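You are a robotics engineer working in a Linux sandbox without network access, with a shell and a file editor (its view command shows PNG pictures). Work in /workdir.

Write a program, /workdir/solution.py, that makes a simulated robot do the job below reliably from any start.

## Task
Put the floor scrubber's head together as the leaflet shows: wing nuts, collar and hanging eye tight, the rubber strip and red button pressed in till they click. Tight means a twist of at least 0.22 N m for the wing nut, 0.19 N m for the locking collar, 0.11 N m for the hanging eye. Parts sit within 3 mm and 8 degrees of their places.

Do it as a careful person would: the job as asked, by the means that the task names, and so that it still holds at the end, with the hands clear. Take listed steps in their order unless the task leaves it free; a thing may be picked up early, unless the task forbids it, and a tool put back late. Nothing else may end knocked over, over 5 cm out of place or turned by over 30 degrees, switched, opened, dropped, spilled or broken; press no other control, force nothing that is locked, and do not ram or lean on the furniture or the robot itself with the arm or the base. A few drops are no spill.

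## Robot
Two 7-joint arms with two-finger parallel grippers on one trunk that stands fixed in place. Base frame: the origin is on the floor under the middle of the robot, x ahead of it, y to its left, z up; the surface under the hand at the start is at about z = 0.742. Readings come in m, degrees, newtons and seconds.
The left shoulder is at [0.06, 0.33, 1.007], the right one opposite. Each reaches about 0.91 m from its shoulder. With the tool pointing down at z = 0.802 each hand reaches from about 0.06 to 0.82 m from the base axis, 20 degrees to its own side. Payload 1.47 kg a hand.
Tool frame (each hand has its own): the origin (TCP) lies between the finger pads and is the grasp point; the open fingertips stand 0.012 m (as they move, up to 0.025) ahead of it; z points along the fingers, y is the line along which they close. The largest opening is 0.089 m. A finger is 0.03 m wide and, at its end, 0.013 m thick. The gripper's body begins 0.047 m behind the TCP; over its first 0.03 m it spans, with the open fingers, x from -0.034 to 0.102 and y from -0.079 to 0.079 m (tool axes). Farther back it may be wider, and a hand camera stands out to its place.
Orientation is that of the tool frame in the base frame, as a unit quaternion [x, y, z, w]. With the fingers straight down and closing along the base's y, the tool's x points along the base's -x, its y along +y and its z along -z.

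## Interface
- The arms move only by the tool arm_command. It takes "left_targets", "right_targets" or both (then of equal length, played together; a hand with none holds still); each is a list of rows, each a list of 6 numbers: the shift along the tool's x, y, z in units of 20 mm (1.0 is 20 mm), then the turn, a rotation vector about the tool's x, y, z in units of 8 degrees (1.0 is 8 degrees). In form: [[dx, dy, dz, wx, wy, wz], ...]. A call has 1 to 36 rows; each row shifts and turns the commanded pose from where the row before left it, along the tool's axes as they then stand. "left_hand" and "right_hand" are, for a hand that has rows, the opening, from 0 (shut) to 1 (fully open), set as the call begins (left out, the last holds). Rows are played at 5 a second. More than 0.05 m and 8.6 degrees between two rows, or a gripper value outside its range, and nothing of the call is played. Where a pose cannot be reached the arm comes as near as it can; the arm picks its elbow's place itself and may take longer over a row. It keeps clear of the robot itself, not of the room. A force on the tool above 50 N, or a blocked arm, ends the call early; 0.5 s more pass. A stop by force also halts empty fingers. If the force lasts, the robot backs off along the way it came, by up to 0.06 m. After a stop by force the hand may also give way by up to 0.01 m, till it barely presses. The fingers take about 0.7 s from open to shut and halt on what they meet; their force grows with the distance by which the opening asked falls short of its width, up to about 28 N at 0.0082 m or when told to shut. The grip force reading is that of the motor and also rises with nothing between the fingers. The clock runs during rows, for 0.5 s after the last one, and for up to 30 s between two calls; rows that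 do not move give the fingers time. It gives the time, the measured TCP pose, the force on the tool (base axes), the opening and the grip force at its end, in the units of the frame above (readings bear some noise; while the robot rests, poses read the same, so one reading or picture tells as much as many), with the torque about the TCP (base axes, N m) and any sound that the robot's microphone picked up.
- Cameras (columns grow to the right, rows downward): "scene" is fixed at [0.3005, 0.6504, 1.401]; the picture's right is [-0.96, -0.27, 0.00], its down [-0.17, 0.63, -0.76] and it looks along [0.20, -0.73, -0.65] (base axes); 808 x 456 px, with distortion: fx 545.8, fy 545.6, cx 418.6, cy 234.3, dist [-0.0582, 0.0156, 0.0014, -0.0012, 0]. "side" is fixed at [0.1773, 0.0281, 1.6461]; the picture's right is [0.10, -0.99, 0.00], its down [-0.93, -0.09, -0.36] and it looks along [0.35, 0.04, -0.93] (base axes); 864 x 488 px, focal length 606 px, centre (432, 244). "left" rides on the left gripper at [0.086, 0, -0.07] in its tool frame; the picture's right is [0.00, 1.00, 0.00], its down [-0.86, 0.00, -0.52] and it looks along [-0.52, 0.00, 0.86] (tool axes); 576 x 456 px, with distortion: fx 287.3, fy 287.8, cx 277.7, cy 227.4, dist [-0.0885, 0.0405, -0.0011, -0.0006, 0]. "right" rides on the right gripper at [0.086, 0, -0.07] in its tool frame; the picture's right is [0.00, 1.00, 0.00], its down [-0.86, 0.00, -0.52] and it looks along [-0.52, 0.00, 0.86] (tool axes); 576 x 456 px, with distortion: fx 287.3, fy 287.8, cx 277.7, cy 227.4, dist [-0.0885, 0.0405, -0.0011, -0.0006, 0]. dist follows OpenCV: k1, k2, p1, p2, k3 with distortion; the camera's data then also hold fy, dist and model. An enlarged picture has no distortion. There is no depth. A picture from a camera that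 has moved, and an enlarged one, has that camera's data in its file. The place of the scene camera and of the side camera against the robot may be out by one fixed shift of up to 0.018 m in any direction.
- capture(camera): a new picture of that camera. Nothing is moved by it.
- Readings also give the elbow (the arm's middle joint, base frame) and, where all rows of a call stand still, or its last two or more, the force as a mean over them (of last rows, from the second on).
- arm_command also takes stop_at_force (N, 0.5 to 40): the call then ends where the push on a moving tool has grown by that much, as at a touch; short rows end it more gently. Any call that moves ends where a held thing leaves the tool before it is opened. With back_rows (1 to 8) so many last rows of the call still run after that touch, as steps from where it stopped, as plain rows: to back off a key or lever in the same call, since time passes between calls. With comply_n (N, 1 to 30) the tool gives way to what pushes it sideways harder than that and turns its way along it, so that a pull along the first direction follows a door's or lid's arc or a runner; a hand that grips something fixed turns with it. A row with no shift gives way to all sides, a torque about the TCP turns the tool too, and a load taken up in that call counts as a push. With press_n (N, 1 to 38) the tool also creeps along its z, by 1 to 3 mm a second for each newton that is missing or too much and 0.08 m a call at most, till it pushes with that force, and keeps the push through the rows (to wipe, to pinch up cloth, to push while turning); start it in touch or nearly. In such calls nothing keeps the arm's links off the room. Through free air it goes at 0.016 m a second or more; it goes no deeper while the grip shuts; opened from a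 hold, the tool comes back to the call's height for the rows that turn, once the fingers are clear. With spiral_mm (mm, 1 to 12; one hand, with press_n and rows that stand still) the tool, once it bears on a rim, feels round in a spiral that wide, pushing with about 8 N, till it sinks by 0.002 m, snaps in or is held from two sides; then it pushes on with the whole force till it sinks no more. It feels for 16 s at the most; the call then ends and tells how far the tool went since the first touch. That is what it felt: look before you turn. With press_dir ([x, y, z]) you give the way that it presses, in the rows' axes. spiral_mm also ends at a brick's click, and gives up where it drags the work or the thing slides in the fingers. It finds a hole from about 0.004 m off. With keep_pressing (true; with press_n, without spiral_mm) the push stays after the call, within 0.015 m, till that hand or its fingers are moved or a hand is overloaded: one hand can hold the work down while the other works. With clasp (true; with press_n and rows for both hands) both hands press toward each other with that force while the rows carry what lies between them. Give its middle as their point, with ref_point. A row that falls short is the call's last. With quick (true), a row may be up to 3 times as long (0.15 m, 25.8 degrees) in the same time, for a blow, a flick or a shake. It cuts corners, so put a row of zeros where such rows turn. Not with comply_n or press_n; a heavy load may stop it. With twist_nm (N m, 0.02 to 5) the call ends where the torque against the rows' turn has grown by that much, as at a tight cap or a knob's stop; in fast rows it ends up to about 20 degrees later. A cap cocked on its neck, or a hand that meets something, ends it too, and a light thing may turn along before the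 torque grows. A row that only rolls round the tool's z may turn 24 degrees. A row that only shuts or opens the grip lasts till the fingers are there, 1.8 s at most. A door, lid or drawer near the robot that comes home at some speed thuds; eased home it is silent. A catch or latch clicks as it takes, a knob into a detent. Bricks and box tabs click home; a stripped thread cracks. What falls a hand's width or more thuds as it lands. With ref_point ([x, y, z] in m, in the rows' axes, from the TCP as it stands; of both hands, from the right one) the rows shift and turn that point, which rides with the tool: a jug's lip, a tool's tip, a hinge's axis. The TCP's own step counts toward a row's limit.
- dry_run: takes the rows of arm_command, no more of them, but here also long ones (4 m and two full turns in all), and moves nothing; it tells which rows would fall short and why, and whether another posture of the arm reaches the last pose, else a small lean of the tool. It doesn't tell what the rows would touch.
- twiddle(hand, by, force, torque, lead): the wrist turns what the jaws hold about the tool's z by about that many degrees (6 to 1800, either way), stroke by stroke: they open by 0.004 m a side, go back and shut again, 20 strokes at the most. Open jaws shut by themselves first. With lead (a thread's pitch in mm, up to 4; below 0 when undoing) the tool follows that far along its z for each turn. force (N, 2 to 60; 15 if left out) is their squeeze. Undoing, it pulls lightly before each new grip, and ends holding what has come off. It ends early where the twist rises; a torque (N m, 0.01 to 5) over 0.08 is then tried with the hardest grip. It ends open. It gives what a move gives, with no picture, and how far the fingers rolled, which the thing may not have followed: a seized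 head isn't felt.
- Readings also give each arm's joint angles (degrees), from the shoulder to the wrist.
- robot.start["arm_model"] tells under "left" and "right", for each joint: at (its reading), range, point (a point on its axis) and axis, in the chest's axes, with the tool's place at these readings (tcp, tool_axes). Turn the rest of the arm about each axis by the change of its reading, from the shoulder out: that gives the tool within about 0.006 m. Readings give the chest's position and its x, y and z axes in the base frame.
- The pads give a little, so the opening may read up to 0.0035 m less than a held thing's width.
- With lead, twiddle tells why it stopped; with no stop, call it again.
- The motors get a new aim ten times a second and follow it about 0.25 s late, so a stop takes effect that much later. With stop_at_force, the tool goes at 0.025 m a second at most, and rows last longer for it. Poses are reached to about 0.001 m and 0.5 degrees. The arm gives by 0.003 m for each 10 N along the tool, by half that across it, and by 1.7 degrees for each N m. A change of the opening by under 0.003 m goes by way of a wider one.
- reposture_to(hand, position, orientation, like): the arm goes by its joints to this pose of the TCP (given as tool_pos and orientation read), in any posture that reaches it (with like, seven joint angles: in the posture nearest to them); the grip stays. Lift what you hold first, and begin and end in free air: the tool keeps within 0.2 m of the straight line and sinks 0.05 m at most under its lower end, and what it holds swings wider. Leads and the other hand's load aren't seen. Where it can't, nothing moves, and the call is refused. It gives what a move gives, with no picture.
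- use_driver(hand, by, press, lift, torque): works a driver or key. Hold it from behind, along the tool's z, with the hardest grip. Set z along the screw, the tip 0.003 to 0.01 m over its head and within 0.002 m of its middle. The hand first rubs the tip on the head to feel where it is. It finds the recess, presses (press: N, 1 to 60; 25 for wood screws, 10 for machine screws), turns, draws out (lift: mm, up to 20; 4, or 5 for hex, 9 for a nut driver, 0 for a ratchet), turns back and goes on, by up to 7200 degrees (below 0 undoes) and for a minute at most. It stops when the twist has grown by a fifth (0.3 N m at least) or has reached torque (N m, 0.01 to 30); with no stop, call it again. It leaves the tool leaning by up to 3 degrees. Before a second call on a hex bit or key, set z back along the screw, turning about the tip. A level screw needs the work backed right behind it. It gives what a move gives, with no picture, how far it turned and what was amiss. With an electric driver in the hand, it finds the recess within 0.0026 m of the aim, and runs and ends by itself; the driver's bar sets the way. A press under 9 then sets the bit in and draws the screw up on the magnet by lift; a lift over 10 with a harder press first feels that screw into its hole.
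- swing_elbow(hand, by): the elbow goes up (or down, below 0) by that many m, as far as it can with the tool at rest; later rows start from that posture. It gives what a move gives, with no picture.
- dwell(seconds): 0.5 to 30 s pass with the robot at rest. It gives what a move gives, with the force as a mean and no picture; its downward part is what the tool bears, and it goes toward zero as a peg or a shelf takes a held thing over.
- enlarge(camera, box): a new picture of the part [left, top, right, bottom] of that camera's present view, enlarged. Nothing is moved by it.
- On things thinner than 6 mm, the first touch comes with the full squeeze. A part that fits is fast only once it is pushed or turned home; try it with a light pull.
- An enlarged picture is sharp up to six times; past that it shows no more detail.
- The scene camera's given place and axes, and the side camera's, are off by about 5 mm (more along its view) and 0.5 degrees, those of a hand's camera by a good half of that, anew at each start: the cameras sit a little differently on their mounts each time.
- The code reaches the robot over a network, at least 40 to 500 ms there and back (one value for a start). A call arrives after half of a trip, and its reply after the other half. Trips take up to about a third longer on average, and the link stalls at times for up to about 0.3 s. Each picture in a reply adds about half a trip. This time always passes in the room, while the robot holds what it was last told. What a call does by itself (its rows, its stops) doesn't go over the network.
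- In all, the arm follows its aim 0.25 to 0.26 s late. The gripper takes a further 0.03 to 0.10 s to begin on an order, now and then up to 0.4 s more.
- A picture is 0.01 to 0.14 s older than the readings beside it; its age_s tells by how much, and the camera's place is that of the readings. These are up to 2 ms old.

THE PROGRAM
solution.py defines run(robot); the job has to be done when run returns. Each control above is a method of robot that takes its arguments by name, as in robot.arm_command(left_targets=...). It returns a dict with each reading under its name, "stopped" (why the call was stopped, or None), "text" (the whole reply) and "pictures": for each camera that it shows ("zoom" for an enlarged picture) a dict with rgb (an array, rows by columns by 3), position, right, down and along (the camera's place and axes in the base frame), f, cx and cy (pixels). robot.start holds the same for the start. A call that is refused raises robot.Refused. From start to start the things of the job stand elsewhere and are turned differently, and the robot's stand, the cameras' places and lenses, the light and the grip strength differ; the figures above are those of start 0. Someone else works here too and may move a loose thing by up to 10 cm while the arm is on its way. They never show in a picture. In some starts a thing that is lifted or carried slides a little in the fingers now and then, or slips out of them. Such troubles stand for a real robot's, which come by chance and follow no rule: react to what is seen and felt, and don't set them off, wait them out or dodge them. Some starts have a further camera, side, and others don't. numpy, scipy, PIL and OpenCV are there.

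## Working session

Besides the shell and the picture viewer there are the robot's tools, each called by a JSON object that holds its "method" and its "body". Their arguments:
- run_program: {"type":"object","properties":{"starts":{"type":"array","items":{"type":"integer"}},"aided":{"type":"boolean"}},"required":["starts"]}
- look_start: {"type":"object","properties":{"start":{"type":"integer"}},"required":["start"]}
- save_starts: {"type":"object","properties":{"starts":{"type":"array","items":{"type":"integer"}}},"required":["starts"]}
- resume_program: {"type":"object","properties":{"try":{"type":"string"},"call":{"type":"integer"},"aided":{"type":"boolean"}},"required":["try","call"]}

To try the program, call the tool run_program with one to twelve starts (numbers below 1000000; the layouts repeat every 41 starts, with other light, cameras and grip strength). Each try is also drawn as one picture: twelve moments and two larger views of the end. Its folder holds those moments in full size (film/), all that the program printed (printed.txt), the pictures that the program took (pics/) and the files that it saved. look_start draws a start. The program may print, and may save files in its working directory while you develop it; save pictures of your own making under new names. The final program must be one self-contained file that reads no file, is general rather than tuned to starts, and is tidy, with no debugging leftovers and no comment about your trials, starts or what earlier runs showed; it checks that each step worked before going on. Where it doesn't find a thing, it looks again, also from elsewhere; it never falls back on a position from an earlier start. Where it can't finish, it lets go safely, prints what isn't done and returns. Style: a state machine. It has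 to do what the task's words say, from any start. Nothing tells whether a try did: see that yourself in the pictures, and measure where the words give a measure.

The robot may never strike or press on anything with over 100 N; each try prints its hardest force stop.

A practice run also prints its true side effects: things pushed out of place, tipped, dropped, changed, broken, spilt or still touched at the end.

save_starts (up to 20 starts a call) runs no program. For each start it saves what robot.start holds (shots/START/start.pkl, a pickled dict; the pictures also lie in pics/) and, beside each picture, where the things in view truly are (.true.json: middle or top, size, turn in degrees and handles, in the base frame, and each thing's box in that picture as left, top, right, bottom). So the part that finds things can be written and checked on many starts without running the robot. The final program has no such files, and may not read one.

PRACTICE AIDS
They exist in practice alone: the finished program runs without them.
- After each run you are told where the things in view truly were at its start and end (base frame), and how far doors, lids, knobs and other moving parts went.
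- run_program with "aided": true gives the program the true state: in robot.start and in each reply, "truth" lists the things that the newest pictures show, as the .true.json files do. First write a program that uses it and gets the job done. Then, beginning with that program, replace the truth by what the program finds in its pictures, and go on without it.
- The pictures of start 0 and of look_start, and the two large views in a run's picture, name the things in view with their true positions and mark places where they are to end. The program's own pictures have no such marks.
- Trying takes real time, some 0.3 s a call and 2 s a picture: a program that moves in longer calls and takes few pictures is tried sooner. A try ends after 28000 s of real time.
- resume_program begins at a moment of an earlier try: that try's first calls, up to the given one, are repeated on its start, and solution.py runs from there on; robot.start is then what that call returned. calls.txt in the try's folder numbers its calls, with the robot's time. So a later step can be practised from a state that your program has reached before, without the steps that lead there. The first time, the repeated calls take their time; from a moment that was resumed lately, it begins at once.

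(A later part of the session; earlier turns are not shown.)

```bash
cd /workdir && cat src/p20_shapes.py; cat lv.py
```

```text
# ---------------------------------------------------------------- shapes of the parts (mm)

def lathe(profile, sides=32):
    """Faces of a solid of revolution about z; its (radius, height) profile runs anticlockwise."""
    rim = [(np.cos(a), np.sin(a)) for a in np.linspace(0, 2 * np.pi, sides + 1)]
    faces = []
    for (r0, z0), (r1, z1) in zip(profile, profile[1:] + profile[:1]):
        for (c0, s0), (c1, s1) in zip(rim, rim[1:]) if r0 or r1 else []:
            face = [(r0 * c0, r0 * s0, z0), (r0 * c1, r0 * s1, z0), (r1 * c1, r1 * s1, z1), (r1 * c0, r1 * s0, z1)]
            faces.append(np.array(face[1:] if not r0 else face[:3] if not r1 else face))
    return faces


def prism(outline, z0, z1):
    """Faces of a convex, anticlockwise outline drawn out from z0 to z1."""
    sides = [[(*a, z0), (*b, z0), (*b, z1), (*a, z1)] for a, b in zip(outline, outline[1:] + outline[:1])]
    return [np.array(f, float) for f in sides + [[(*a, z1) for a in outline], [(*a, z0) for a in outline[::-1]]]]


def rectangle(x0, x1, y0, y1):
    return [(x0, y0), (x1, y0), (x1, y1), (x0, y1)]


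def circle(x, y, r, sides=24):
    return [(x + r * np.cos(a), y + r * np.sin(a)) for a in np.arange(sides) * 2 * np.pi / sides]


def placed(faces, p=(0, 0, 0), R=None):
    return [Pose(p, R)(f) for f in faces]


def box(x0, x1, y0, y1, z0, z1, rounding=0.0):
    """A box as its frame, its half sizes and the radius of its upright edges."""
    low, high = np.array([[x0, y0, z0], [x1, y1, z1]]) * MM
    return Pose((low + high) / 2), (high - low) / 2, rounding * MM


def post(x, y, radius, z0, z1):
    return box(x - radius, x + radius, y - radius, y + radius, z0, z1, radius)


def moved(boxes, pose, margin=0.0):
    return [(pose @ frame, half + margin, max(rounding + margin, 0)) for frame, half, rounding in boxes]


def dotted(boxes, spacing):
    """Points all over the faces of the boxes."""
    points = []
    for frame, half, rounding in boxes:
        grid = np.array(list(itertools.product(*[np.linspace(-1, 1, int(2 * h / spacing) + 2) for h in half])))
        dots = grid[np.abs(grid).max(1) == 1] * half
        corner = dots[:, :2] - np.clip(dots[:, :2], rounding - half[:2], half[:2] - rounding)
        dots[:, :2] -= unit(corner) * np.maximum(np.linalg.norm(corner, axis=1, keepdims=True) - rounding, 0)
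        points.append(frame(dots))
    return np.concatenate(points)


class Shape:
    """Points along the edges of a solid, from which its outline in any view is picked.

    `openings` are (outline, height) pairs: the rims of holes in a face that looks up.
    `boxes` are the room that it takes up. A solid that is `dark` shows no edges within its outline.
    The edges of a face cannot be told apart when it is seen at a slant whose sine is below `glancing`.
    """

    def __init__(self, faces, spacing, openings=(), boxes=(), dark=False):
        self.boxes, self.glancing = list(boxes), 0.0
        self.dots = dotted(boxes, 7 * MM) if boxes else None
        edges, triangles = {}, []
        for f in faces:
            normal = unit(np.cross(f[1] - f[0], f[2] - f[0]))
            triangles += [f[[0, i, i + 1]] for i in range(1, len(f) - 1)]
            for a, b in zip(f, np.roll(f, -1, 0)):
                key = frozenset((tuple(a.round(4) + 0), tuple(b.round(4) + 0)))
                edges.setdefault(key, [a, b, spacing]).append(normal)
        lines = [(*e, e[3] @ e[4] < 0.82 and not dark) for e in edges.values() if len(e) == 5 and e[3] @ e[4] < 0.9999]
        for outline, z in openings:
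            ring = np.array([(*a, z) for a in outline])
            lines += [(a, b, spacing, Z, Z, True) for a, b in zip(ring, np.roll(ring, -1, 0))]
        rows = []
        for a, b, step, n1, n2, sharp in lines:
            count = max(1, round(np.linalg.norm(b - a) / step))
            stretch = (b - a) / count * MM
            rows += [np.r_[a * MM + stretch * (i + 0.5), stretch, n1, n2, sharp] for i in range(count)]
        rows = np.array(rows)
        self.points, self.stretches, self.normals = rows[:, :3], rows[:, 3:6], rows[:, 6:12].reshape(-1, 2, 3)
        self.sharp = rows[:, 12] > 0
        self.triangles = np.array(triangles) * MM
        here = self.triangles.transpose(1, 0, 2)
        self.sides, self.moments = np.roll(here, -1, 0) - here, np.cross(here, np.roll(here, -1, 0))
        normals = np.cross(self.sides[0], self.sides[1])
        self.planes = np.c_[normals, np.einsum('ij,ij->i', normals, here[0])]
        self.centre = (self.points.min(0) + self.points.max(0)) / 2
        self.radius = float(np.linalg.norm(self.points - self.centre, axis=1).max())
        self.corners = np.unique(self.triangles.reshape(-1, 3).round(6), axis=0)
        self.skin = self.sprinkle(30)

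    def sprinkle(self, count):
        """So many points spread evenly over the surface."""
        a, b, c = self.triangles.transpose(1, 0, 2)
        area = np.cumsum(np.linalg.norm(self.planes[:, :3], axis=1))
        k = np.searchsorted(area, (np.arange(count) + 0.5) / count * area[-1])
        u, v = (np.arange(count)[:, None] * [0.7549, 0.5698] + 0.5).T[..., None] % 1
        return a[k] + np.sqrt(u) * ((b - a)[k] + v * (c - b)[k])

    def hides(self, eye, points):
        """Which of the points the solid hides from the eye, all in its own frame."""
        rays, middle = points - eye, self.centre - eye
        ways = unit(rays)
        if not np.any((ways @ middle) ** 2 > middle @ middle - (self.radius + 2 * MM) ** 2):
            return np.zeros(len(points), bool)
        depth = self.planes[:, 3] - self.planes[:, :3] @ eye
        front = depth < 0
        hit = self.planes[front, :3] @ (rays - 0.3 * MM * ways).T < depth[front, None]
        for moments, sides in zip(self.moments, self.sides):
            hit &= (moments[front] + sides[front] @ crossing(eye)) @ rays.T <= 0
        return hit.any(0)

    def facing(self, eye):
        """Indices of the edge points that would show from the eye if nothing hid them."""
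        slants = np.einsum('ikj,ij->ki', self.normals, unit(eye - self.points))
        front = slants > 0
        vague = np.any(front & (slants < self.glancing), axis=0)
        return np.flatnonzero(np.where(self.sharp, front.any(0) & ~vague, front[0] != front[1]))

    def outline(self, eye):
        index = self.facing(eye)
        return index[~self.hides(eye, self.points[index])]


ON_EDGE = turn(X, 90)
STUDS = [(-60, -7), (60, -7)]
EYE_HOLE, BUTTON_HOLE, SLOT_Y = (-118, -7), (118, -7), 21
EYE_RING = np.array([0, 0, 23.5])
STUD = lathe([(0, 0), (2.95, 0), (2.95, 18.7), (2, 20.1), (0, 20.1)], 16)
WING = placed(prism([(6, 0.2), (16.85, 12.5), (16.5, 18.6), (12, 19.5), (4.4, 8.6)], -1.45, 1.45), R=ON_EDGE)

BLOCK = Shape(prism(rectangle(-135, 135, -28.9, 28.9), -22.5, 0) + [f for s in STUDS for f in placed(STUD, (*s, 0))],
              2.0, [(circle(*EYE_HOLE, 2.95), 0), (circle(*BUTTON_HOLE, 5.37), 0),
                    (rectangle(-100.3, 100.3, SLOT_Y - 3.33, SLOT_Y + 3.33), 0)],
              [box(-135, 135, -29, 29, -52, 0)] + [post(*s, 3, 0, 20) for s in STUDS])
# The block as the gauge for calibrating the cameras, where its distance is not known well.
GAUGE = copy.copy(BLOCK)
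GAUGE.glancing = 0.25
PLATE = Shape(prism(rectangle(-73.9, 73.9, -16.9, 16.9), 0, 4.9)
              + lathe([(15.1, 4.9), (15.1, 44), (13.75, 44), (13.75, 4.9)]),
              2.0, [(circle(x, 0, 3.7), 4.9) for x in (-60, 60)],
              [box(-74, 74, -17, 17, 0, 5), post(0, 0, 15.5, 5, 44)])
NUT = Shape(lathe([(3.35, 0), (7, 0), (5.65, 9.85), (3.35, 9.85)], 24) + WING + placed(WING, R=turn(Z, 180)), 1.0,
            boxes=[post(0, 0, 7, 0, 10), box(-17, 17, -1.5, 1.5, 3, 20)])
COLLET = Shape(lathe([(10.2, 0), (11.8, 0), (11.8, 11.6), (15.1, 11.6), (13.5, 20.7), (10.2, 20.7)]), 1.5,
               boxes=[post(0, 0, 11.6, 0, 12), post(0, 0, 15.2, 12, 21)])
COLLAR = Shape(lathe([(16, 0), (20, 0), (20, 20.35), (18.6, 22), (11.6, 22), (11.6, 18.4), (16, 18.4)]), 1.5,
               boxes=[post(0, 0, 20, 0, 22)])
EYE = Shape(lathe([(0, 0), (1.95, 0), (1.95, 9.4), (6, 9.4), (6, 10.9), (0, 10.9)], 16)
            + placed(lathe(circle(10.45, 0, 2.25, 16)), EYE_RING, ON_EDGE), 1.5,
            boxes=[post(0, 0, 2.2, 0, 9), post(0, 0, 6, 8.5, 10.7), box(-12.8, 12.8, -2.3, 2.3, 10.7, 36.3)])
BUTTON = Shape(lathe([(0, 0), (4.2, 0), (5, 1), (5, 8.9), (9, 8.9), (9, 16.15), (7.2, 18), (0, 18)]), 1.5,
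               boxes=[post(0, 0, 5, 0, 9), post(0, 0, 9, 9, 18)])
STRIP = Shape(placed(prism([(-2.9, 0), (2.9, 0), (2.9, 24.6), (1.15, 32), (-1.15, 32), (-2.9, 24.6)], -100, 100),
                     R=turn(Z, 90) @ ON_EDGE), 2.5, boxes=[box(-100, 100, -3, 3, 0, 32)], dark=True)

# The board that the job lies on; all that is fixed on and around it is given from the middle of its top.
TABLE_LEVEL, BOARD_LEVEL, BLOCK_LEVEL = 0.740, 0.744, 0.796
BOARD = Shape(prism(rectangle(-110, 110, -225, 225), -4, 0) + prism(rectangle(-73, -44, -146.5, -117.5), 0, 11)
              + prism(rectangle(-70.5, -46.5, -204, -180), 0, 11),
              3.0, [(circle(x, y, 3.8), 0) for x in (-101.5, 101.5) for y in (-216.5, 216.5)])
GROUND = [box(-900, 900, -900, 900, -200, -4), box(-110, 110, -225, 225, -20, 0), box(-110, 110, 240, 700, -20, 0),
          box(-450, -40, -800, -258, -20, 0)]
LEAFLETS = (moved([box(0, 30, -215, 700, 0, 325)], Pose((0.116, 0, 0), turn(Y, 36)))
            + moved([box(0, 30, -800, -335, 0, 325)], Pose((0.018, 0, 0), turn(Y, 36))))
HOLDERS = [box(-73, -44, -146.5, -117.5, 0, 11), box(-70.5, -46.5, -204, -180, 0, 11), post(19.5, 190, 5, 0, 10),
           post(19.5, -190, 5, 0, 10), box(72, 98, 2, 22, 0, 16), box(72, 98, 148, 168, 0, 16)]
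OTHER_JOBS = [post(-50, 325, 11, 0, 27), box(-78, 52, 390, 532, 0, 8), box(-90, 52, 425, 495, 0, 105),
              post(-13, 460, 30, 0, 155), box(-172, -148, -365, -281, 0, 168), box(-177, -137, -377, -273, 0, 16),
              box(-330, -235, -365, -280, 0, 78), box(-450, -40, -800, -380, 0, 60)]
CLIPS = Pose((0.085, 0.085, 0), turn(Z, 90))

# One finger: its frame lies in the middle of the pad's front edge, z along the tool and y away from the other pad.
FINGER = Shape(prism(rectangle(-15.6, 15.6, -0.2, 7.8), -40, 0.6) + prism(rectangle(-10, 10, 7, 14.5), -45, -7)
               + prism(rectangle(-16, 16, 0, 32), -75, -35), 10.0,
               boxes=[box(-15, 15, 0, 7.5, -39, 0)]
               + moved([box(-12.5, 12.5, -11, 0, -50, 0)], Pose((0, 0.013, -0.009), turn(X, 21))))
PALM = [box(-8, 8, -79, 79, -85, -41), box(-34, 34, -50, 50, -150, -45), box(30, 110, -18, 18, -130, -65),
        box(-58, -30, -25, 25, -120, -80)]
WRIST = [post(0, 0, 50, -310, -150)]
HAND_DOTS = np.r_[dotted(moved(PALM, Pose(), 2 * MM), 17 * MM), dotted(WRIST, 24 * MM)]
# The end of the left forearm, which bulges to its outer side: z along it, y along the wrist's hinge.
FOREARM_DOTS = dotted([box(-47, 47, -50, 105, -170, 47)], 24 * MM)


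def fingertip(width):
    """How far the fingertips stand ahead of the tool's point at this opening."""
    return np.sqrt(0.055 ** 2 - (width / 2 - 0.009) ** 2) - 0.030


def fingers(width):
    """The frames of the two fingers on the tool."""
    return [Pose((0, side * width / 2, fingertip(width)), turn(Z, 90 - 90 * side)) for side in (1, -1)]


def finger_boxes(width):
    """The room that the fingers take up; a knuckle stands out from each, the further back the wider they are open."""
    knuckle = moved([box(-5.5, 5.5, 20, 39.5, -47, -35.5)], Pose(-0.21 * width * Z))
    return [piece for finger in fingers(width) for piece in moved(FINGER.boxes + knuckle, finger)]


def hand_boxes(width):
    return PALM + WRIST + finger_boxes(width)


@functools.lru_cache(maxsize=32)
def hand_dots(*widths):
    """Points all over the hand, with the fingers at each of these openings."""
    return np.concatenate([HAND_DOTS] + [dotted(finger_boxes(width), 6 * MM) for width in widths])
"""lv.py run ids [cols scale] : draw logged fits"""
from dev import *
import dev
def load(run): return pickle.load(open(sorted(glob.glob(f'/workdir/runs/{run}*/log.pkl'))[-1] if '_' not in run else f'/workdir/runs/{run}/log.pkl','rb'))
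def views_of(e):
    V=[]
    for l in e['views']:
        v=View(dict(rgb=cv2.imdecode(l['raw'],1),f=l['f'],cx=l['centre'][0]+.5,cy=l['centre'][1]+.5),Pose(*l['tool']),Pose(*l['mount']),l['wood']); v.blind=[(FINGER,Pose(*b)) for b in l['blind']]; V.append(v)
    return V
def others_of(e): return [(getattr(dev,n),Pose(p,R)) for n,p,R in e['others']]
if __name__=='__main__':
    ims=[];lab=[]
    for spec in sys.argv[1].split('+'):
        run,ids=spec.split(':'); L=load(run)
        for i in ids.split(','):
            i,*ks=i.split('.'); e=L[int(i)]
            for k,v in enumerate(views_of(e)):
                if ks and str(k) not in ks: continue
                ims.append(draw(v,[(getattr(dev,e['shape']),Pose(*e['pose']))],others_of(e))); lab.append(f"{i}.{k} {e['tag']}")
    sheet(ims,'v/a.png',int(sys.argv[2]) if len(sys.argv)>2 else 4,float(sys.argv[3]) if len(sys.argv)>3 else .6,lab)
```

```bash
cd /workdir && for d in runs/04[2]_start* runs/037_start* runs/036_start*; do echo "== $d"; awk '/^\[/{f=0} /PICK hanging eye/{getline; print substr($0,1,140)} /CARRY hanging eye/{g=1} /INSERT hanging eye/{f=1;g=0;n=0;print last; next} g&&/hand #/{last=$0} f&&/feel/{n++; if(n<7) print substr($0,1,150)}' $d/dev.txt; done | sed 's/  */ /g' | head -170
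```

```text
== runs/042_start103
 left cost 25.5 w25.5 point in tool [-5. -0. 22.37] lean -50 picklean 51 spin 39 (180, 0) side 0
 left cost 27.3 w25.5 point in tool [-12.5 0. 22.37] lean -42 picklean 57 spin 39 (180, 0) side 0
 left cost 26.6 w25.5 point in tool [-12.5 0. 22.37] lean -42 picklean 57 spin 39 (180, 0) side 0
 hand #71 q0.70 d[-0.01 0.19 0.04] r[ 2. -0.15 2.6 ] err[-0.05 0.28 0.07] tt2
 feel 2 TOUCH off [0.43 0.09 3.25] F [-0.7 0.3 0.5] held [-0.4 -0.09 -2.45] yaw -0.2 tilt 0.1
 feel 5 TOUCH off [-0.27 0.79 3.45] F [ 0.9 -0.2 0.4] held [ 0.18 -0.71 -2.18] yaw 0.3 tilt 0.2
 feel 2 TOUCH off [ 0.33 -0.1 4.59] F [ 0.9 0.9 -0.4] held [-0.2 -0.02 -1.22] yaw -0.1 tilt 0.3
 feel 5 TOUCH off [ 0.23 -0.1 3.69] F [ 0.2 -0.5 0. ] held [-0.33 0.14 -1.97] yaw 0.1 tilt 0.2
 feel 2 TOUCH off [0.52 0.47 4.5 ] F [-0.7 0.2 0.3] held [-0.4 -0.07 -1.21] yaw -0.0 tilt 0.1
 feel 5 TOUCH off [0.72 0.77 3.6 ] F [-0.1 0.4 0.7] held [-0.6 -0.29 -2.05] yaw -0.1 tilt 0.2
 left cost 20.5 w25.5 point in tool [-12.5 0. 22.37] lean -42 picklean 57 spin 24 (0, 0) side 0
 hand #94 q0.64 d[0.07 0.07 0.12] r[-0.19 0.62 0.45] err[-0.13 1.15 -0.2 ] tt2
 feel 2 TOUCH off [0.7 0.96 5.25] F [-0.4 0.7 1.1] held [-0.75 -1.01 -0.49] yaw 0.2 tilt 0.1
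 feel 2 TOUCH off [-0.51 1.47 3.59] F [0.7 0.1 1.4] held [ 0.46 -1.48 -2.11] yaw 0.0 tilt 0.0
 feel 5 TOUCH off [-0.21 1.27 3.59] F [0.6 0.4 1.1] held [ 0.17 -1.28 -2.11] yaw 0.0 tilt 0.0
 feel 2 TOUCH off [-0.18 0.36 5.98] F [-0.4 0.2 0.8] held [0.16 0.03 0.28] yaw 0.1 tilt 0.1
 feel 2 TOUCH off [ 0.07 -0.59 6.2 ] F [0.4 0.3 0.4] held [0.29 0.15 0.5 ] yaw 0.0 tilt 0.0
 feel 2 TOUCH off [0.35 0.93 4.99] F [-0.7 0.5 1.1] held [-0.93 -0.82 -0.73] yaw -0.3 tilt 0.1
 right cost 18.8 w25.5 point in tool [-12.5 -0. 22.37] lean -50 picklean 50 spin -43 (0, 0) side None
 left cost 21.6 w25.5 point in tool [-12.5 0. 22.37] lean -42 picklean 57 spin 28 (0, 0) side 0
 hand #119 q0.66 d[ 0.02 -0.06 0.05] r[-2.36 0.07 -0.82] err[-0.52 -0.63 -0.42] tt1
 feel 2 TOUCH off [-0.4 -0.31 3.43] F [ 0.8 -0.2 0.9] held [ 0.37 0.31 -2.27] yaw 0.1 tilt 0.0
 feel 5 TOUCH off [-0.1 -0.11 3.33] F [0.7 0. 0.9] held [ 0.12 0.07 -2.41] yaw 0.0 tilt 0.1
 feel 2 TOUCH off [-0.1 -0.24 3.26] F [ 1.1 -0.9 0.3] held [-0.08 0.45 -2.29] yaw 0.1 tilt 0.4
 feel 5 TOUCH off [ 0.2 -0.14 3.26] F [ 1.2 -0.1 0.8] held [-0.22 0.2 -2.4 ] yaw -0.0 tilt 0.1
 feel 2 TOUCH off [0.58 0.02 5.21] F [0.2 0.3 0.6] held [-0.63 0.28 -0.58] yaw 0.2 tilt 0.2
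 feel 2 TOUCH off [ 0.6 -0.34 3.45] F [ 0.6 -0.5 0.7] held [-0.29 -0.22 -2.35] yaw 0.0 tilt 0.2
== runs/042_start109
 right cost 3.6 w4.2 point in tool [-12.5 0. 19.57] lean -99 picklean 0 spin -100 (0, 0) side None
 left cost 22.2 w25.5 point in tool [-12.5 0. 22.37] lean -42 picklean 58 spin 33 (180, 0) side 0
 hand #69 q0.68 d[0.1 0.02 0.08] r[ 0.97 -0.06 0.63] err[-0.41 -0.25 0.09] tt2
 feel 2 TOUCH off [0.01 0.13 4.78] F [ 0.6 -0.1 0.4] held [-0.09 0.04 -0.8 ] yaw -0.0 tilt 0.3
 feel 2 TOUCH off [0.23 0.07 4.45] F [-0.2 -0.5 -0.6] held [-0.35 -0.11 -1.27] yaw 0.2 tilt 0.1
 feel 5 free off [0.43 0.67 1.55] F [0.4 1.3 4.1] held [-0.42 -0.47 -3.99] yaw -0.2 tilt 0.4
== runs/042_start140
 left cost 3.2 w25.5 point in tool [ 0. -0. 18.37] lean -8 picklean 8 spin 42 (0, 0) side 0
 hand #67 q0.65 d[ 0.04 0.05 -0. ] r[-0.17 -0.15 -0.78] err[ 0.31 0.41 -0.59] tt1
 feel 2 TOUCH off [-0.67 -0.64 4.84] F [ 0.7 0.9 -0.1] held [-0.66 -0.5 -0.85] yaw -0.2 tilt 0.2
 feel 2 TOUCH off [-0.72 0.14 3.76] F [ 0.2 0.1 -1.1] held [-0.57 0.24 -1.93] yaw 0.4 tilt 0.3
 feel 5 free off [ 0.18 -0.46 0.46] F [-0.6 2.8 1. ] held [ 0.05 -0.51 -5.24] yaw -0.1 tilt 0.2
== runs/042_start46
 right cost 1.1 w25.5 point in tool [ 0. 0. 18.37] lean 0 picklean 0 spin 62 (0, 0) side 0
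 hand #68 q0.69 d[-0.02 -0.02 -0.06] r[ 0.06 0.09 -0.04] err[-0.04 0.03 -0.44] tt1
 feel 2 TOUCH off [ 0.31 -0.04 4.39] F [-0.2 0.4 -0.5] held [-0.19 -0.25 -1.31] yaw -0.2 tilt 0.3
 feel 5 TOUCH off [-0.09 -0.44 0.79] F [-0.7 1. 0.7] held [-0.44 0.16 -4.91] yaw -0.2 tilt 0.2
== runs/042_start54
 left cost 0.0 w25.5 point in tool [ 0. 0. 18.37] lean 0 picklean 0 spin -87 (180, 0) side 0
 hand #64 q0.70 d[-0. -0.04 -0.02] r[-0.11 0. -0.32] err[ 0.78 0.1 -0.64] tt0
 feel 2 TOUCH off [ 0.48 -0.79 4.69] F [-0.6 0.3 -0.4] held [ 0.38 -0.84 -1.01] yaw -0.1 tilt 0.1
 feel 5 TOUCH off [ 0.48 -0.09 4.19] F [-1.1 1. 0.9] held [ 0.48 -0.2 -1.51] yaw -0.1 tilt 0.1
 feel 2 free off [-0.58 0.39 0.31] F [-0.6 0.7 -1.5] held [-0.66 0.43 -5.39] yaw 0.3 tilt 0.1
== runs/042_start64
 right cost 2.0 w25.5 point in tool [-0. 0. 18.37] lean 8 picklean 8 spin 81 (0, 0) side 0
 hand #64 q0.70 d[-0.04 0. -0.07] r[ 0.17 -0.04 0.05] err[ 0.35 -0.52 -0.7 ] tt0
 feel 2 TOUCH off [-1.01 0.39 4.14] F [ 0.1 -0.8 -0.2] held [ 0.78 0.49 -1.55] yaw -0.4 tilt 0.2
 feel 5 free off [0.59 0.79 4.14] F [-1.7 -1.6 4.5] held [ 0.38 -0.94 -1.56] yaw 0.1 tilt 0.1
 feel 2 TOUCH off [-0.28 -0.62 0.53] F [-0.3 -0.5 -0.2] held [-0.51 0.55 -5.16] yaw 0.1 tilt 0.3
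== runs/042_start82
 right cost 2.8 w25.5 point in tool [-0. 0. 18.37] lean 8 picklean 8 spin -25 (0, 0) side 0
 hand #65 q0.69 d[-0.4 0.08 -0.57] r[-4.71 0.41 0.38] err[ 0.14 -1.29 -1.36] tt5
 feel 2 TOUCH off [-0.09 -0.29 0.37] F [ 0.6 0.3 -1.6] held [-0.21 0.37 -5.33] yaw 0.1 tilt 0.2
== runs/042_start90
 left cost 5.4 w25.5 point in tool [ 0. -0. 22.37] lean -101 picklean 0 spin 50 (0, 0) side None
 left cost 21.9 w25.5 point in tool [-12.5 0. 22.37] lean -42 picklean 57 spin 31 (180, 0) side 0
== runs/042_start91
 left cost 4.3 w4.2 point in tool [-12.5 0. 19.57] lean -99 picklean 0 spin -127 (0, 0) side None
 left cost 22.9 w25.5 point in tool [-12.5 0. 22.37] lean -42 picklean 58 spin 38 (180, 0) side 0
 hand #76 q0.65 d[ 0.05 -0.12 0.01] r[-0.37 -0.14 -0.63] err[-0.23 -0.61 -0.05] tt1
 feel 2 TOUCH off [ 0.07 -0.27 4.69] F [-0.8 0.1 0.2] held [ 0. 0.28 -1. ] yaw 0.2 tilt 0.3
 feel 5 free off [-0.03 -0.27 1.09] F [-0.8 -2.1 2. ] held [-0.06 0.4 -4.51] yaw 0.1 tilt 0.3
== runs/042_start94
 left cost 1.9 w25.5 point in tool [ 0. 0. 18.37] lean 0 picklean 0 spin -50 (0, 0) side 0
 hand #64 q0.71 d[ 0.01 -0.01 0.02] r[ 0.12 0.01 -0.09] err[-0.34 -0.52 -0.47] tt1
 feel 2 TOUCH off [0.47 0.2 1.56] F [ 1. 0.4 -0.1] held [ 0.44 0.23 -4.14] yaw -0.2 tilt 0.0
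== runs/037_start109
 right cost 4.1 w4.2 point in tool [-12.5 -0. 19.57] lean -99 picklean 0 spin -101 (0, 0) side None
 left cost 21.2 w25.5 point in tool [-12.5 0. 22.37] lean -42 picklean 57 spin 32 (180, 0) side 0
 left cost 21.6 w25.5 point in tool [-12.5 0. 22.37] lean -42 picklean 57 spin 16 (180, 0) side 0
 hand #71 q0.67 d[ 0.02 -0.1 0.08] r[-0.01 0.14 -0.11] err[-0.2 -0.72 0.9 ] tt1
 feel 2 TOUCH off [ 0.67 -0.08 2.75] F [0.5 0.5 0.1] held [-0.68 0.11 -2.92] yaw -0.2 tilt 0.2
 feel 5 TOUCH off [ 0.67 -0.08 2.75] F [ 0.7 1.1 -0.1] held [-0.68 0.11 -2.92] yaw -0.2 tilt 0.2
 feel 2 TOUCH off [0.26 0.22 4.95] F [ 0. 1.6 -0.7] held [-0.18 -0.16 -0.71] yaw -0.1 tilt 0.1
 feel 2 TOUCH off [0.08 0.25 3.38] F [0.5 1. 0.1] held [-0.09 0.03 -2.41] yaw 0.4 tilt 0.3
 feel 5 TOUCH off [0.28 0.25 3.38] F [0.4 0.6 1.1] held [-0.33 0.09 -2.37] yaw -0.1 tilt 0.2
 feel 2 TOUCH off [ 0.53 -0.12 2.89] F [-0.5 -1. 0.5] held [-0.09 -0.38 -2.85] yaw 0.0 tilt 0.2
== runs/037_start41
 right cost 2.0 w25.5 point in tool [-0. 0. 18.37] lean 8 picklean 8 spin -26 (0, 0) side 0
 hand #66 q0.71 d[ 0.02 0.03 -0.02] r[-0.15 0.01 0.03] err[ 0.56 0.11 -0.78] tt1
 feel 2 TOUCH off [-0.88 -0.26 4.14] F [-0.6 -0.1 -1.1] held [ 0.43 0.77 -1.56] yaw -0.1 tilt 0.0
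 feel 5 TOUCH off [-0.58 0.14 0.74] F [-0.2 0. 1. ] held [ 0.57 0.24 -4.95] yaw -0.1 tilt 0.1
== runs/037_start42
 right cost 3.1 w25.5 point in tool [-0. 0. 18.37] lean 8 picklean 8 spin 87 (180, 0) side 0
 hand #64 q0.38 d[-0.41 -0.73 -0.6 ] r[ 1.48 0.07 -1.73] err[0.24 0.42 0.01] tt5
 feel 2 TOUCH off [-0.17 -0.15 4.33] F [-0.2 -0.6 0.1] held [-0.09 0.18 -1.37] yaw 0.1 tilt 0.1
 feel 5 free off [-0.07 0.55 1.63] F [-1.6 -1.2 3.3] held [ 0.3 -0.44 -4.06] yaw -0.1 tilt 0.4
== runs/037_start46
 right cost 1.2 w25.5 point in tool [ 0. 0. 18.37] lean 0 picklean 0 spin 62 (0, 0) side 0
 hand #66 q0.69 d[-0.02 -0.01 -0.04] r[-0.01 0.03 0.07] err[-0.38 0.25 -0.17] tt1
 feel 2 TOUCH off [0.36 0.24 1.06] F [-1. -0.2 -0.2] held [ 0.09 -0.41 -4.64] yaw -0.3 tilt 0.2
== runs/037_start52
 right cost 4.7 w25.5 point in tool [ 0. -0. 19.87] lean 16 picklean 16 spin -3 (0, 0) side 0
 hand #67 q0.72 d[0.01 0.01 0.02] r[0.1 0.1 0.18] err[ 0.48 -0.4 0.54] tt1
 feel 2 TOUCH off [-0.21 -0.08 5.48] F [0. 0.4 1.4] held [-0.13 0.19 -0.22] yaw -0.3 tilt 0.2
 feel 2 TOUCH off [1.24 0.81 1.65] F [ 1.4 0.2 -0.6] held [-0.02 -1.5 -4.05] yaw -0.1 tilt 0.1
== runs/037_start53
 left cost 1.8 w25.5 point in tool [ 0. 0. 18.37] lean 0 picklean 0 spin -50 (0, 0) side 0
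 hand #64 q0.70 d[-0.01 -0.01 0.01] r[-0.08 -0.08 -0.1 ] err[-0.54 0.33 -0.25] tt1
 feel 2 TOUCH off [-0.85 -0.8 1.38] F [-0.2 1.3 -0.1] held [-0.76 -0.67 -4.32] yaw 0.1 tilt 0.2
== runs/037_start61
 left cost 1.0 w25.5 point in tool [ 0. 0. 18.37] lean 0 picklean 0 spin -35 (0, 0) side 0
 hand #70 q0.66 d[ 0.01 0.06 -0.02] r[0.17 0.09 0.24] err[-0.06 -0.06 -0.81] tt0
 feel 2 TOUCH off [-0.37 -0.11 4.22] F [1.1 1.2 0.5] held [-0.25 -0.3 -1.48] yaw 0.3 tilt 0.3
 feel 5 TOUCH off [-0.87 -0.11 0.42] F [-0.5 1.3 0.2] held [-1.11 -0.05 -5.27] yaw -0.3 tilt 0.3
== runs/037_start62
 left cost 4.6 w25.5 point in tool [ 0. -0. 22.37] lean -101 picklean 0 spin 38 (0, 0) side None
 left cost 22.1 w25.5 point in tool [-12.5 0. 22.37] lean -42 picklean 57 spin 29 (180, 0) side 0
 hand #67 q0.70 d[ 0.01 0.05 -0.01] r[ 0.12 -0.51 -0.15] err[ 0.28 -0.55 -0.46] tt2
 feel 2 TOUCH off [0.47 0.18 4.95] F [ 0. -0.2 0. ] held [-0.38 -0.31 -0.84] yaw -0.1 tilt 0.3
 feel 2 TOUCH off [0.09 0.25 4.49] F [-1. 0.5 0. ] held [ 0.06 -0.21 -1.17] yaw -0.0 tilt 0.3
 feel 5 TOUCH off [-0.31 0.05 4.19] F [-0.9 -0.1 0.4] held [ 0.11 -0.05 -1.5 ] yaw 0.0 tilt 0.4
 feel 2 TOUCH off [-0.17 0.35 1.52] F [-0.7 0.3 0.8] held [ 0.39 0.06 -4.17] yaw -0.0 tilt 0.3
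== runs/037_start63
 right cost 3.0 w25.5 point in tool [-0. 0. 18.37] lean 8 picklean 8 spin -2 (0, 0) side 0
 hand #62 q0.72 d[ 0.02 -0.03 -0.03] r[-0.09 -0.19 0.03] err[-0.13 -0.02 -0.59] tt0
 feel 2 TOUCH off [ 1.3 -0.73 5.75] F [-0.9 0.2 0.7] held [-1.51 -0.46 0.05] yaw 0.1 tilt 0.1
 feel 2 TOUCH off [-0.1 -0.13 1.05] F [-0.2 0.5 0. ] held [ 0.21 0.08 -4.64] yaw 0.1 tilt 0.3
== runs/037_start64
 right cost 2.3 w25.5 point in tool [-0. 0. 18.37] lean 8 picklean 8 spin 80 (180, 0) side 0
 right cost 8.6 w4.2 point in tool [-12.5 -0. 19.57] lean -74 picklean 16 spin -85 (0, 0) side None
 left cost 22.4 w25.5 point in tool [-12.5 0. 22.37] lean -42 picklean 57 spin 40 (180, 0) side 0
 hand #68 q0.69 d[ 0.01 -0.05 0.04] r[-0.47 -0.19 0.35] err[-0.16 -1.36 -0.31] tt1
 left cost 14.2 w4.6 point in tool [ 9. 0. 18.09] lean -16 picklean 34 spin 44 (180, 0) side 0
== runs/036_start111
 left cost 3.1 w25.5 point in tool [-0. 0. 18.37] lean 8 picklean 8 spin -15 (0, 0) side 0
 hand #65 q0.71 d[0.01 0. 0.01] r[-0.17 0.28 0.12] err[-0.21 0.54 -1.53] tt1
 feel 2 TOUCH off [-0.19 1.07 4.28] F [-0.8 -0.9 0.6] held [-0.33 1.15 -1.42] yaw 0.1 tilt 0.2
 feel 5 TOUCH off [-0.09 0.37 0.38] F [-0.2 0.9 0.5] held [-0.17 0.47 -5.32] yaw 0.1 tilt 0.2
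== runs/036_start49
 left cost 4.8 w25.5 point in tool [ 0. 0. 22.37] lean -102 picklean 0 spin 50 (0, 0) side None
 left cost 22.1 w25.5 point in tool [-12.5 0. 22.37] lean -42 picklean 57 spin 31 (180, 0) side 0
 hand #65 q0.69 d[ 0. -0.01 0.02] r[ 1.15 -0.57 -1.05] err[-0.05 -0.65 -0.72] tt0
 feel 2 TOUCH off [0.05 0.01 4.96] F [-0.7 -0.1 0.4] held [-0.04 -0.01 -0.74] yaw -0.0 tilt 0.0
 feel 2 TOUCH off [-0.02 -0.12 4.89] F [ 0.7 -0.6 -0.3] held [ 0.04 0.05 -0.86] yaw 0.1 tilt 0.2
 feel 2 TOUCH off [-0.15 0.18 1.29] F [0.3 0. 0.2] held [ 0.24 0.45 -4.25] yaw -0.2 tilt 0.4
== runs/036_start50
 left cost 5.3 w4.2 point in tool [-12.5 0. 19.57] lean -99 picklean 0 spin -125 (0, 0) side None
 left cost 20.9 w25.5 point in tool [-12.5 0. 22.37] lean -42 picklean 57 spin 38 (180, 0) side 0
 hand #65 q0.65 d[0.04 0.07 0.03] r[-0.16 0.05 0.19] err[-0.51 -0.11 0.09] tt1
 feel 2 TOUCH off [-0.96 0.91 3.17] F [0.5 1.2 0.3] held [ 0.79 -0.81 -2.4 ] yaw 0.2 tilt 0.3
 feel 5 free off [0.24 0.81 2.07] F [-0.5 1. 2.8] held [-0.19 -1. -3.79] yaw -0.4 tilt 0.4
== runs/036_start57
 right cost 4.4 w25.5 point in tool [-0. 0. 18.37] lean 16 picklean 16 spin 90 (180, 0) side 0
 hand #64 q0.66 d[-0.48 -0.09 -0.57] r[6.64 0.35 1.39] err[-0.33 -0.38 -1.92] tt7
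 feel 2 TOUCH off [0.97 0.9 4.26] F [ 0. -0.1 0.5] held [ 0.09 -1.1 -1.47] yaw -0.1 tilt 0.4
 feel 5 free off [0.97 0. 0.06] F [ 0.2 -1.3 -1.8] held [-0.5 -0.77 -5.64] yaw -0.1 tilt 0.3
== runs/036_start60
 left cost 0.9 w25.5 point in tool [ 0. 0. 18.37] lean 0 picklean 0 spin -33 (0, 0) side 0
 hand #75 q0.69 d[0.02 0. 0.03] r[-0.09 -0.02 -0.03] err[-0.77 0.12 -0.15] tt1
 feel 2 TOUCH off [ 1.33 -1.8 4.88] F [0.1 0.1 0.4] held [ 1.63 -1.42 -0.82] yaw -0.3 tilt 0.1
 feel 2 TOUCH off [0.27 0.34 0.92] F [-0.3 -0.6 -0.7] held [ 0.15 0.44 -4.78] yaw 0.2 tilt 0.1
== runs/036_start61
 left cost 1.2 w25.5 point in tool [ 0. 0. 18.37] lean 0 picklean 0 spin -35 (0, 0) side 0
 hand #78 q0.50 d[-0.61 -0.22 -0.55] r[15.86 -2.59 0.71] err[-0.06 1.38 -2.7 ] tt18
 feel 2 TOUCH off [0.32 0.37 3.54] F [-0.4 0.4 1.6] held [ 0.36 0.46 -2.17] yaw 0.2 tilt 0.2
 feel 5 TOUCH off [0.42 0.27 3.44] F [-0.3 -0.2 1.2] held [ 0.46 0.35 -2.27] yaw -0.3 tilt 0.1
 feel 2 TOUCH off [-2.55 -0.07 4.02] F [-0.4 0.3 -0.3] held [-2.11 -0.26 -1.74] yaw 0.0 tilt 0.7
 feel 5 TOUCH off [-3.75 0.23 3.72] F [ 0.5 -0.6 1.1] held [-3.42 0.04 -2.02] yaw -0.1 tilt 0.5
 feel 2 TOUCH off [-4.43 0.19 4.29] F [0.2 1.3 1.1] held [-3.96 0.41 -1.47] yaw -0.2 tilt 0.7
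 feel 5 TOUCH off [-4.63 -0.31 4.19] F [0.6 1. 1.6] held [-4.15 -0.21 -1.57] yaw -0.3 tilt 0.8
```

```bash
cd /workdir && python lv.py 042_start103:69.0,71,72,80,95,104 4 0.7
```

```text
(no output)
```

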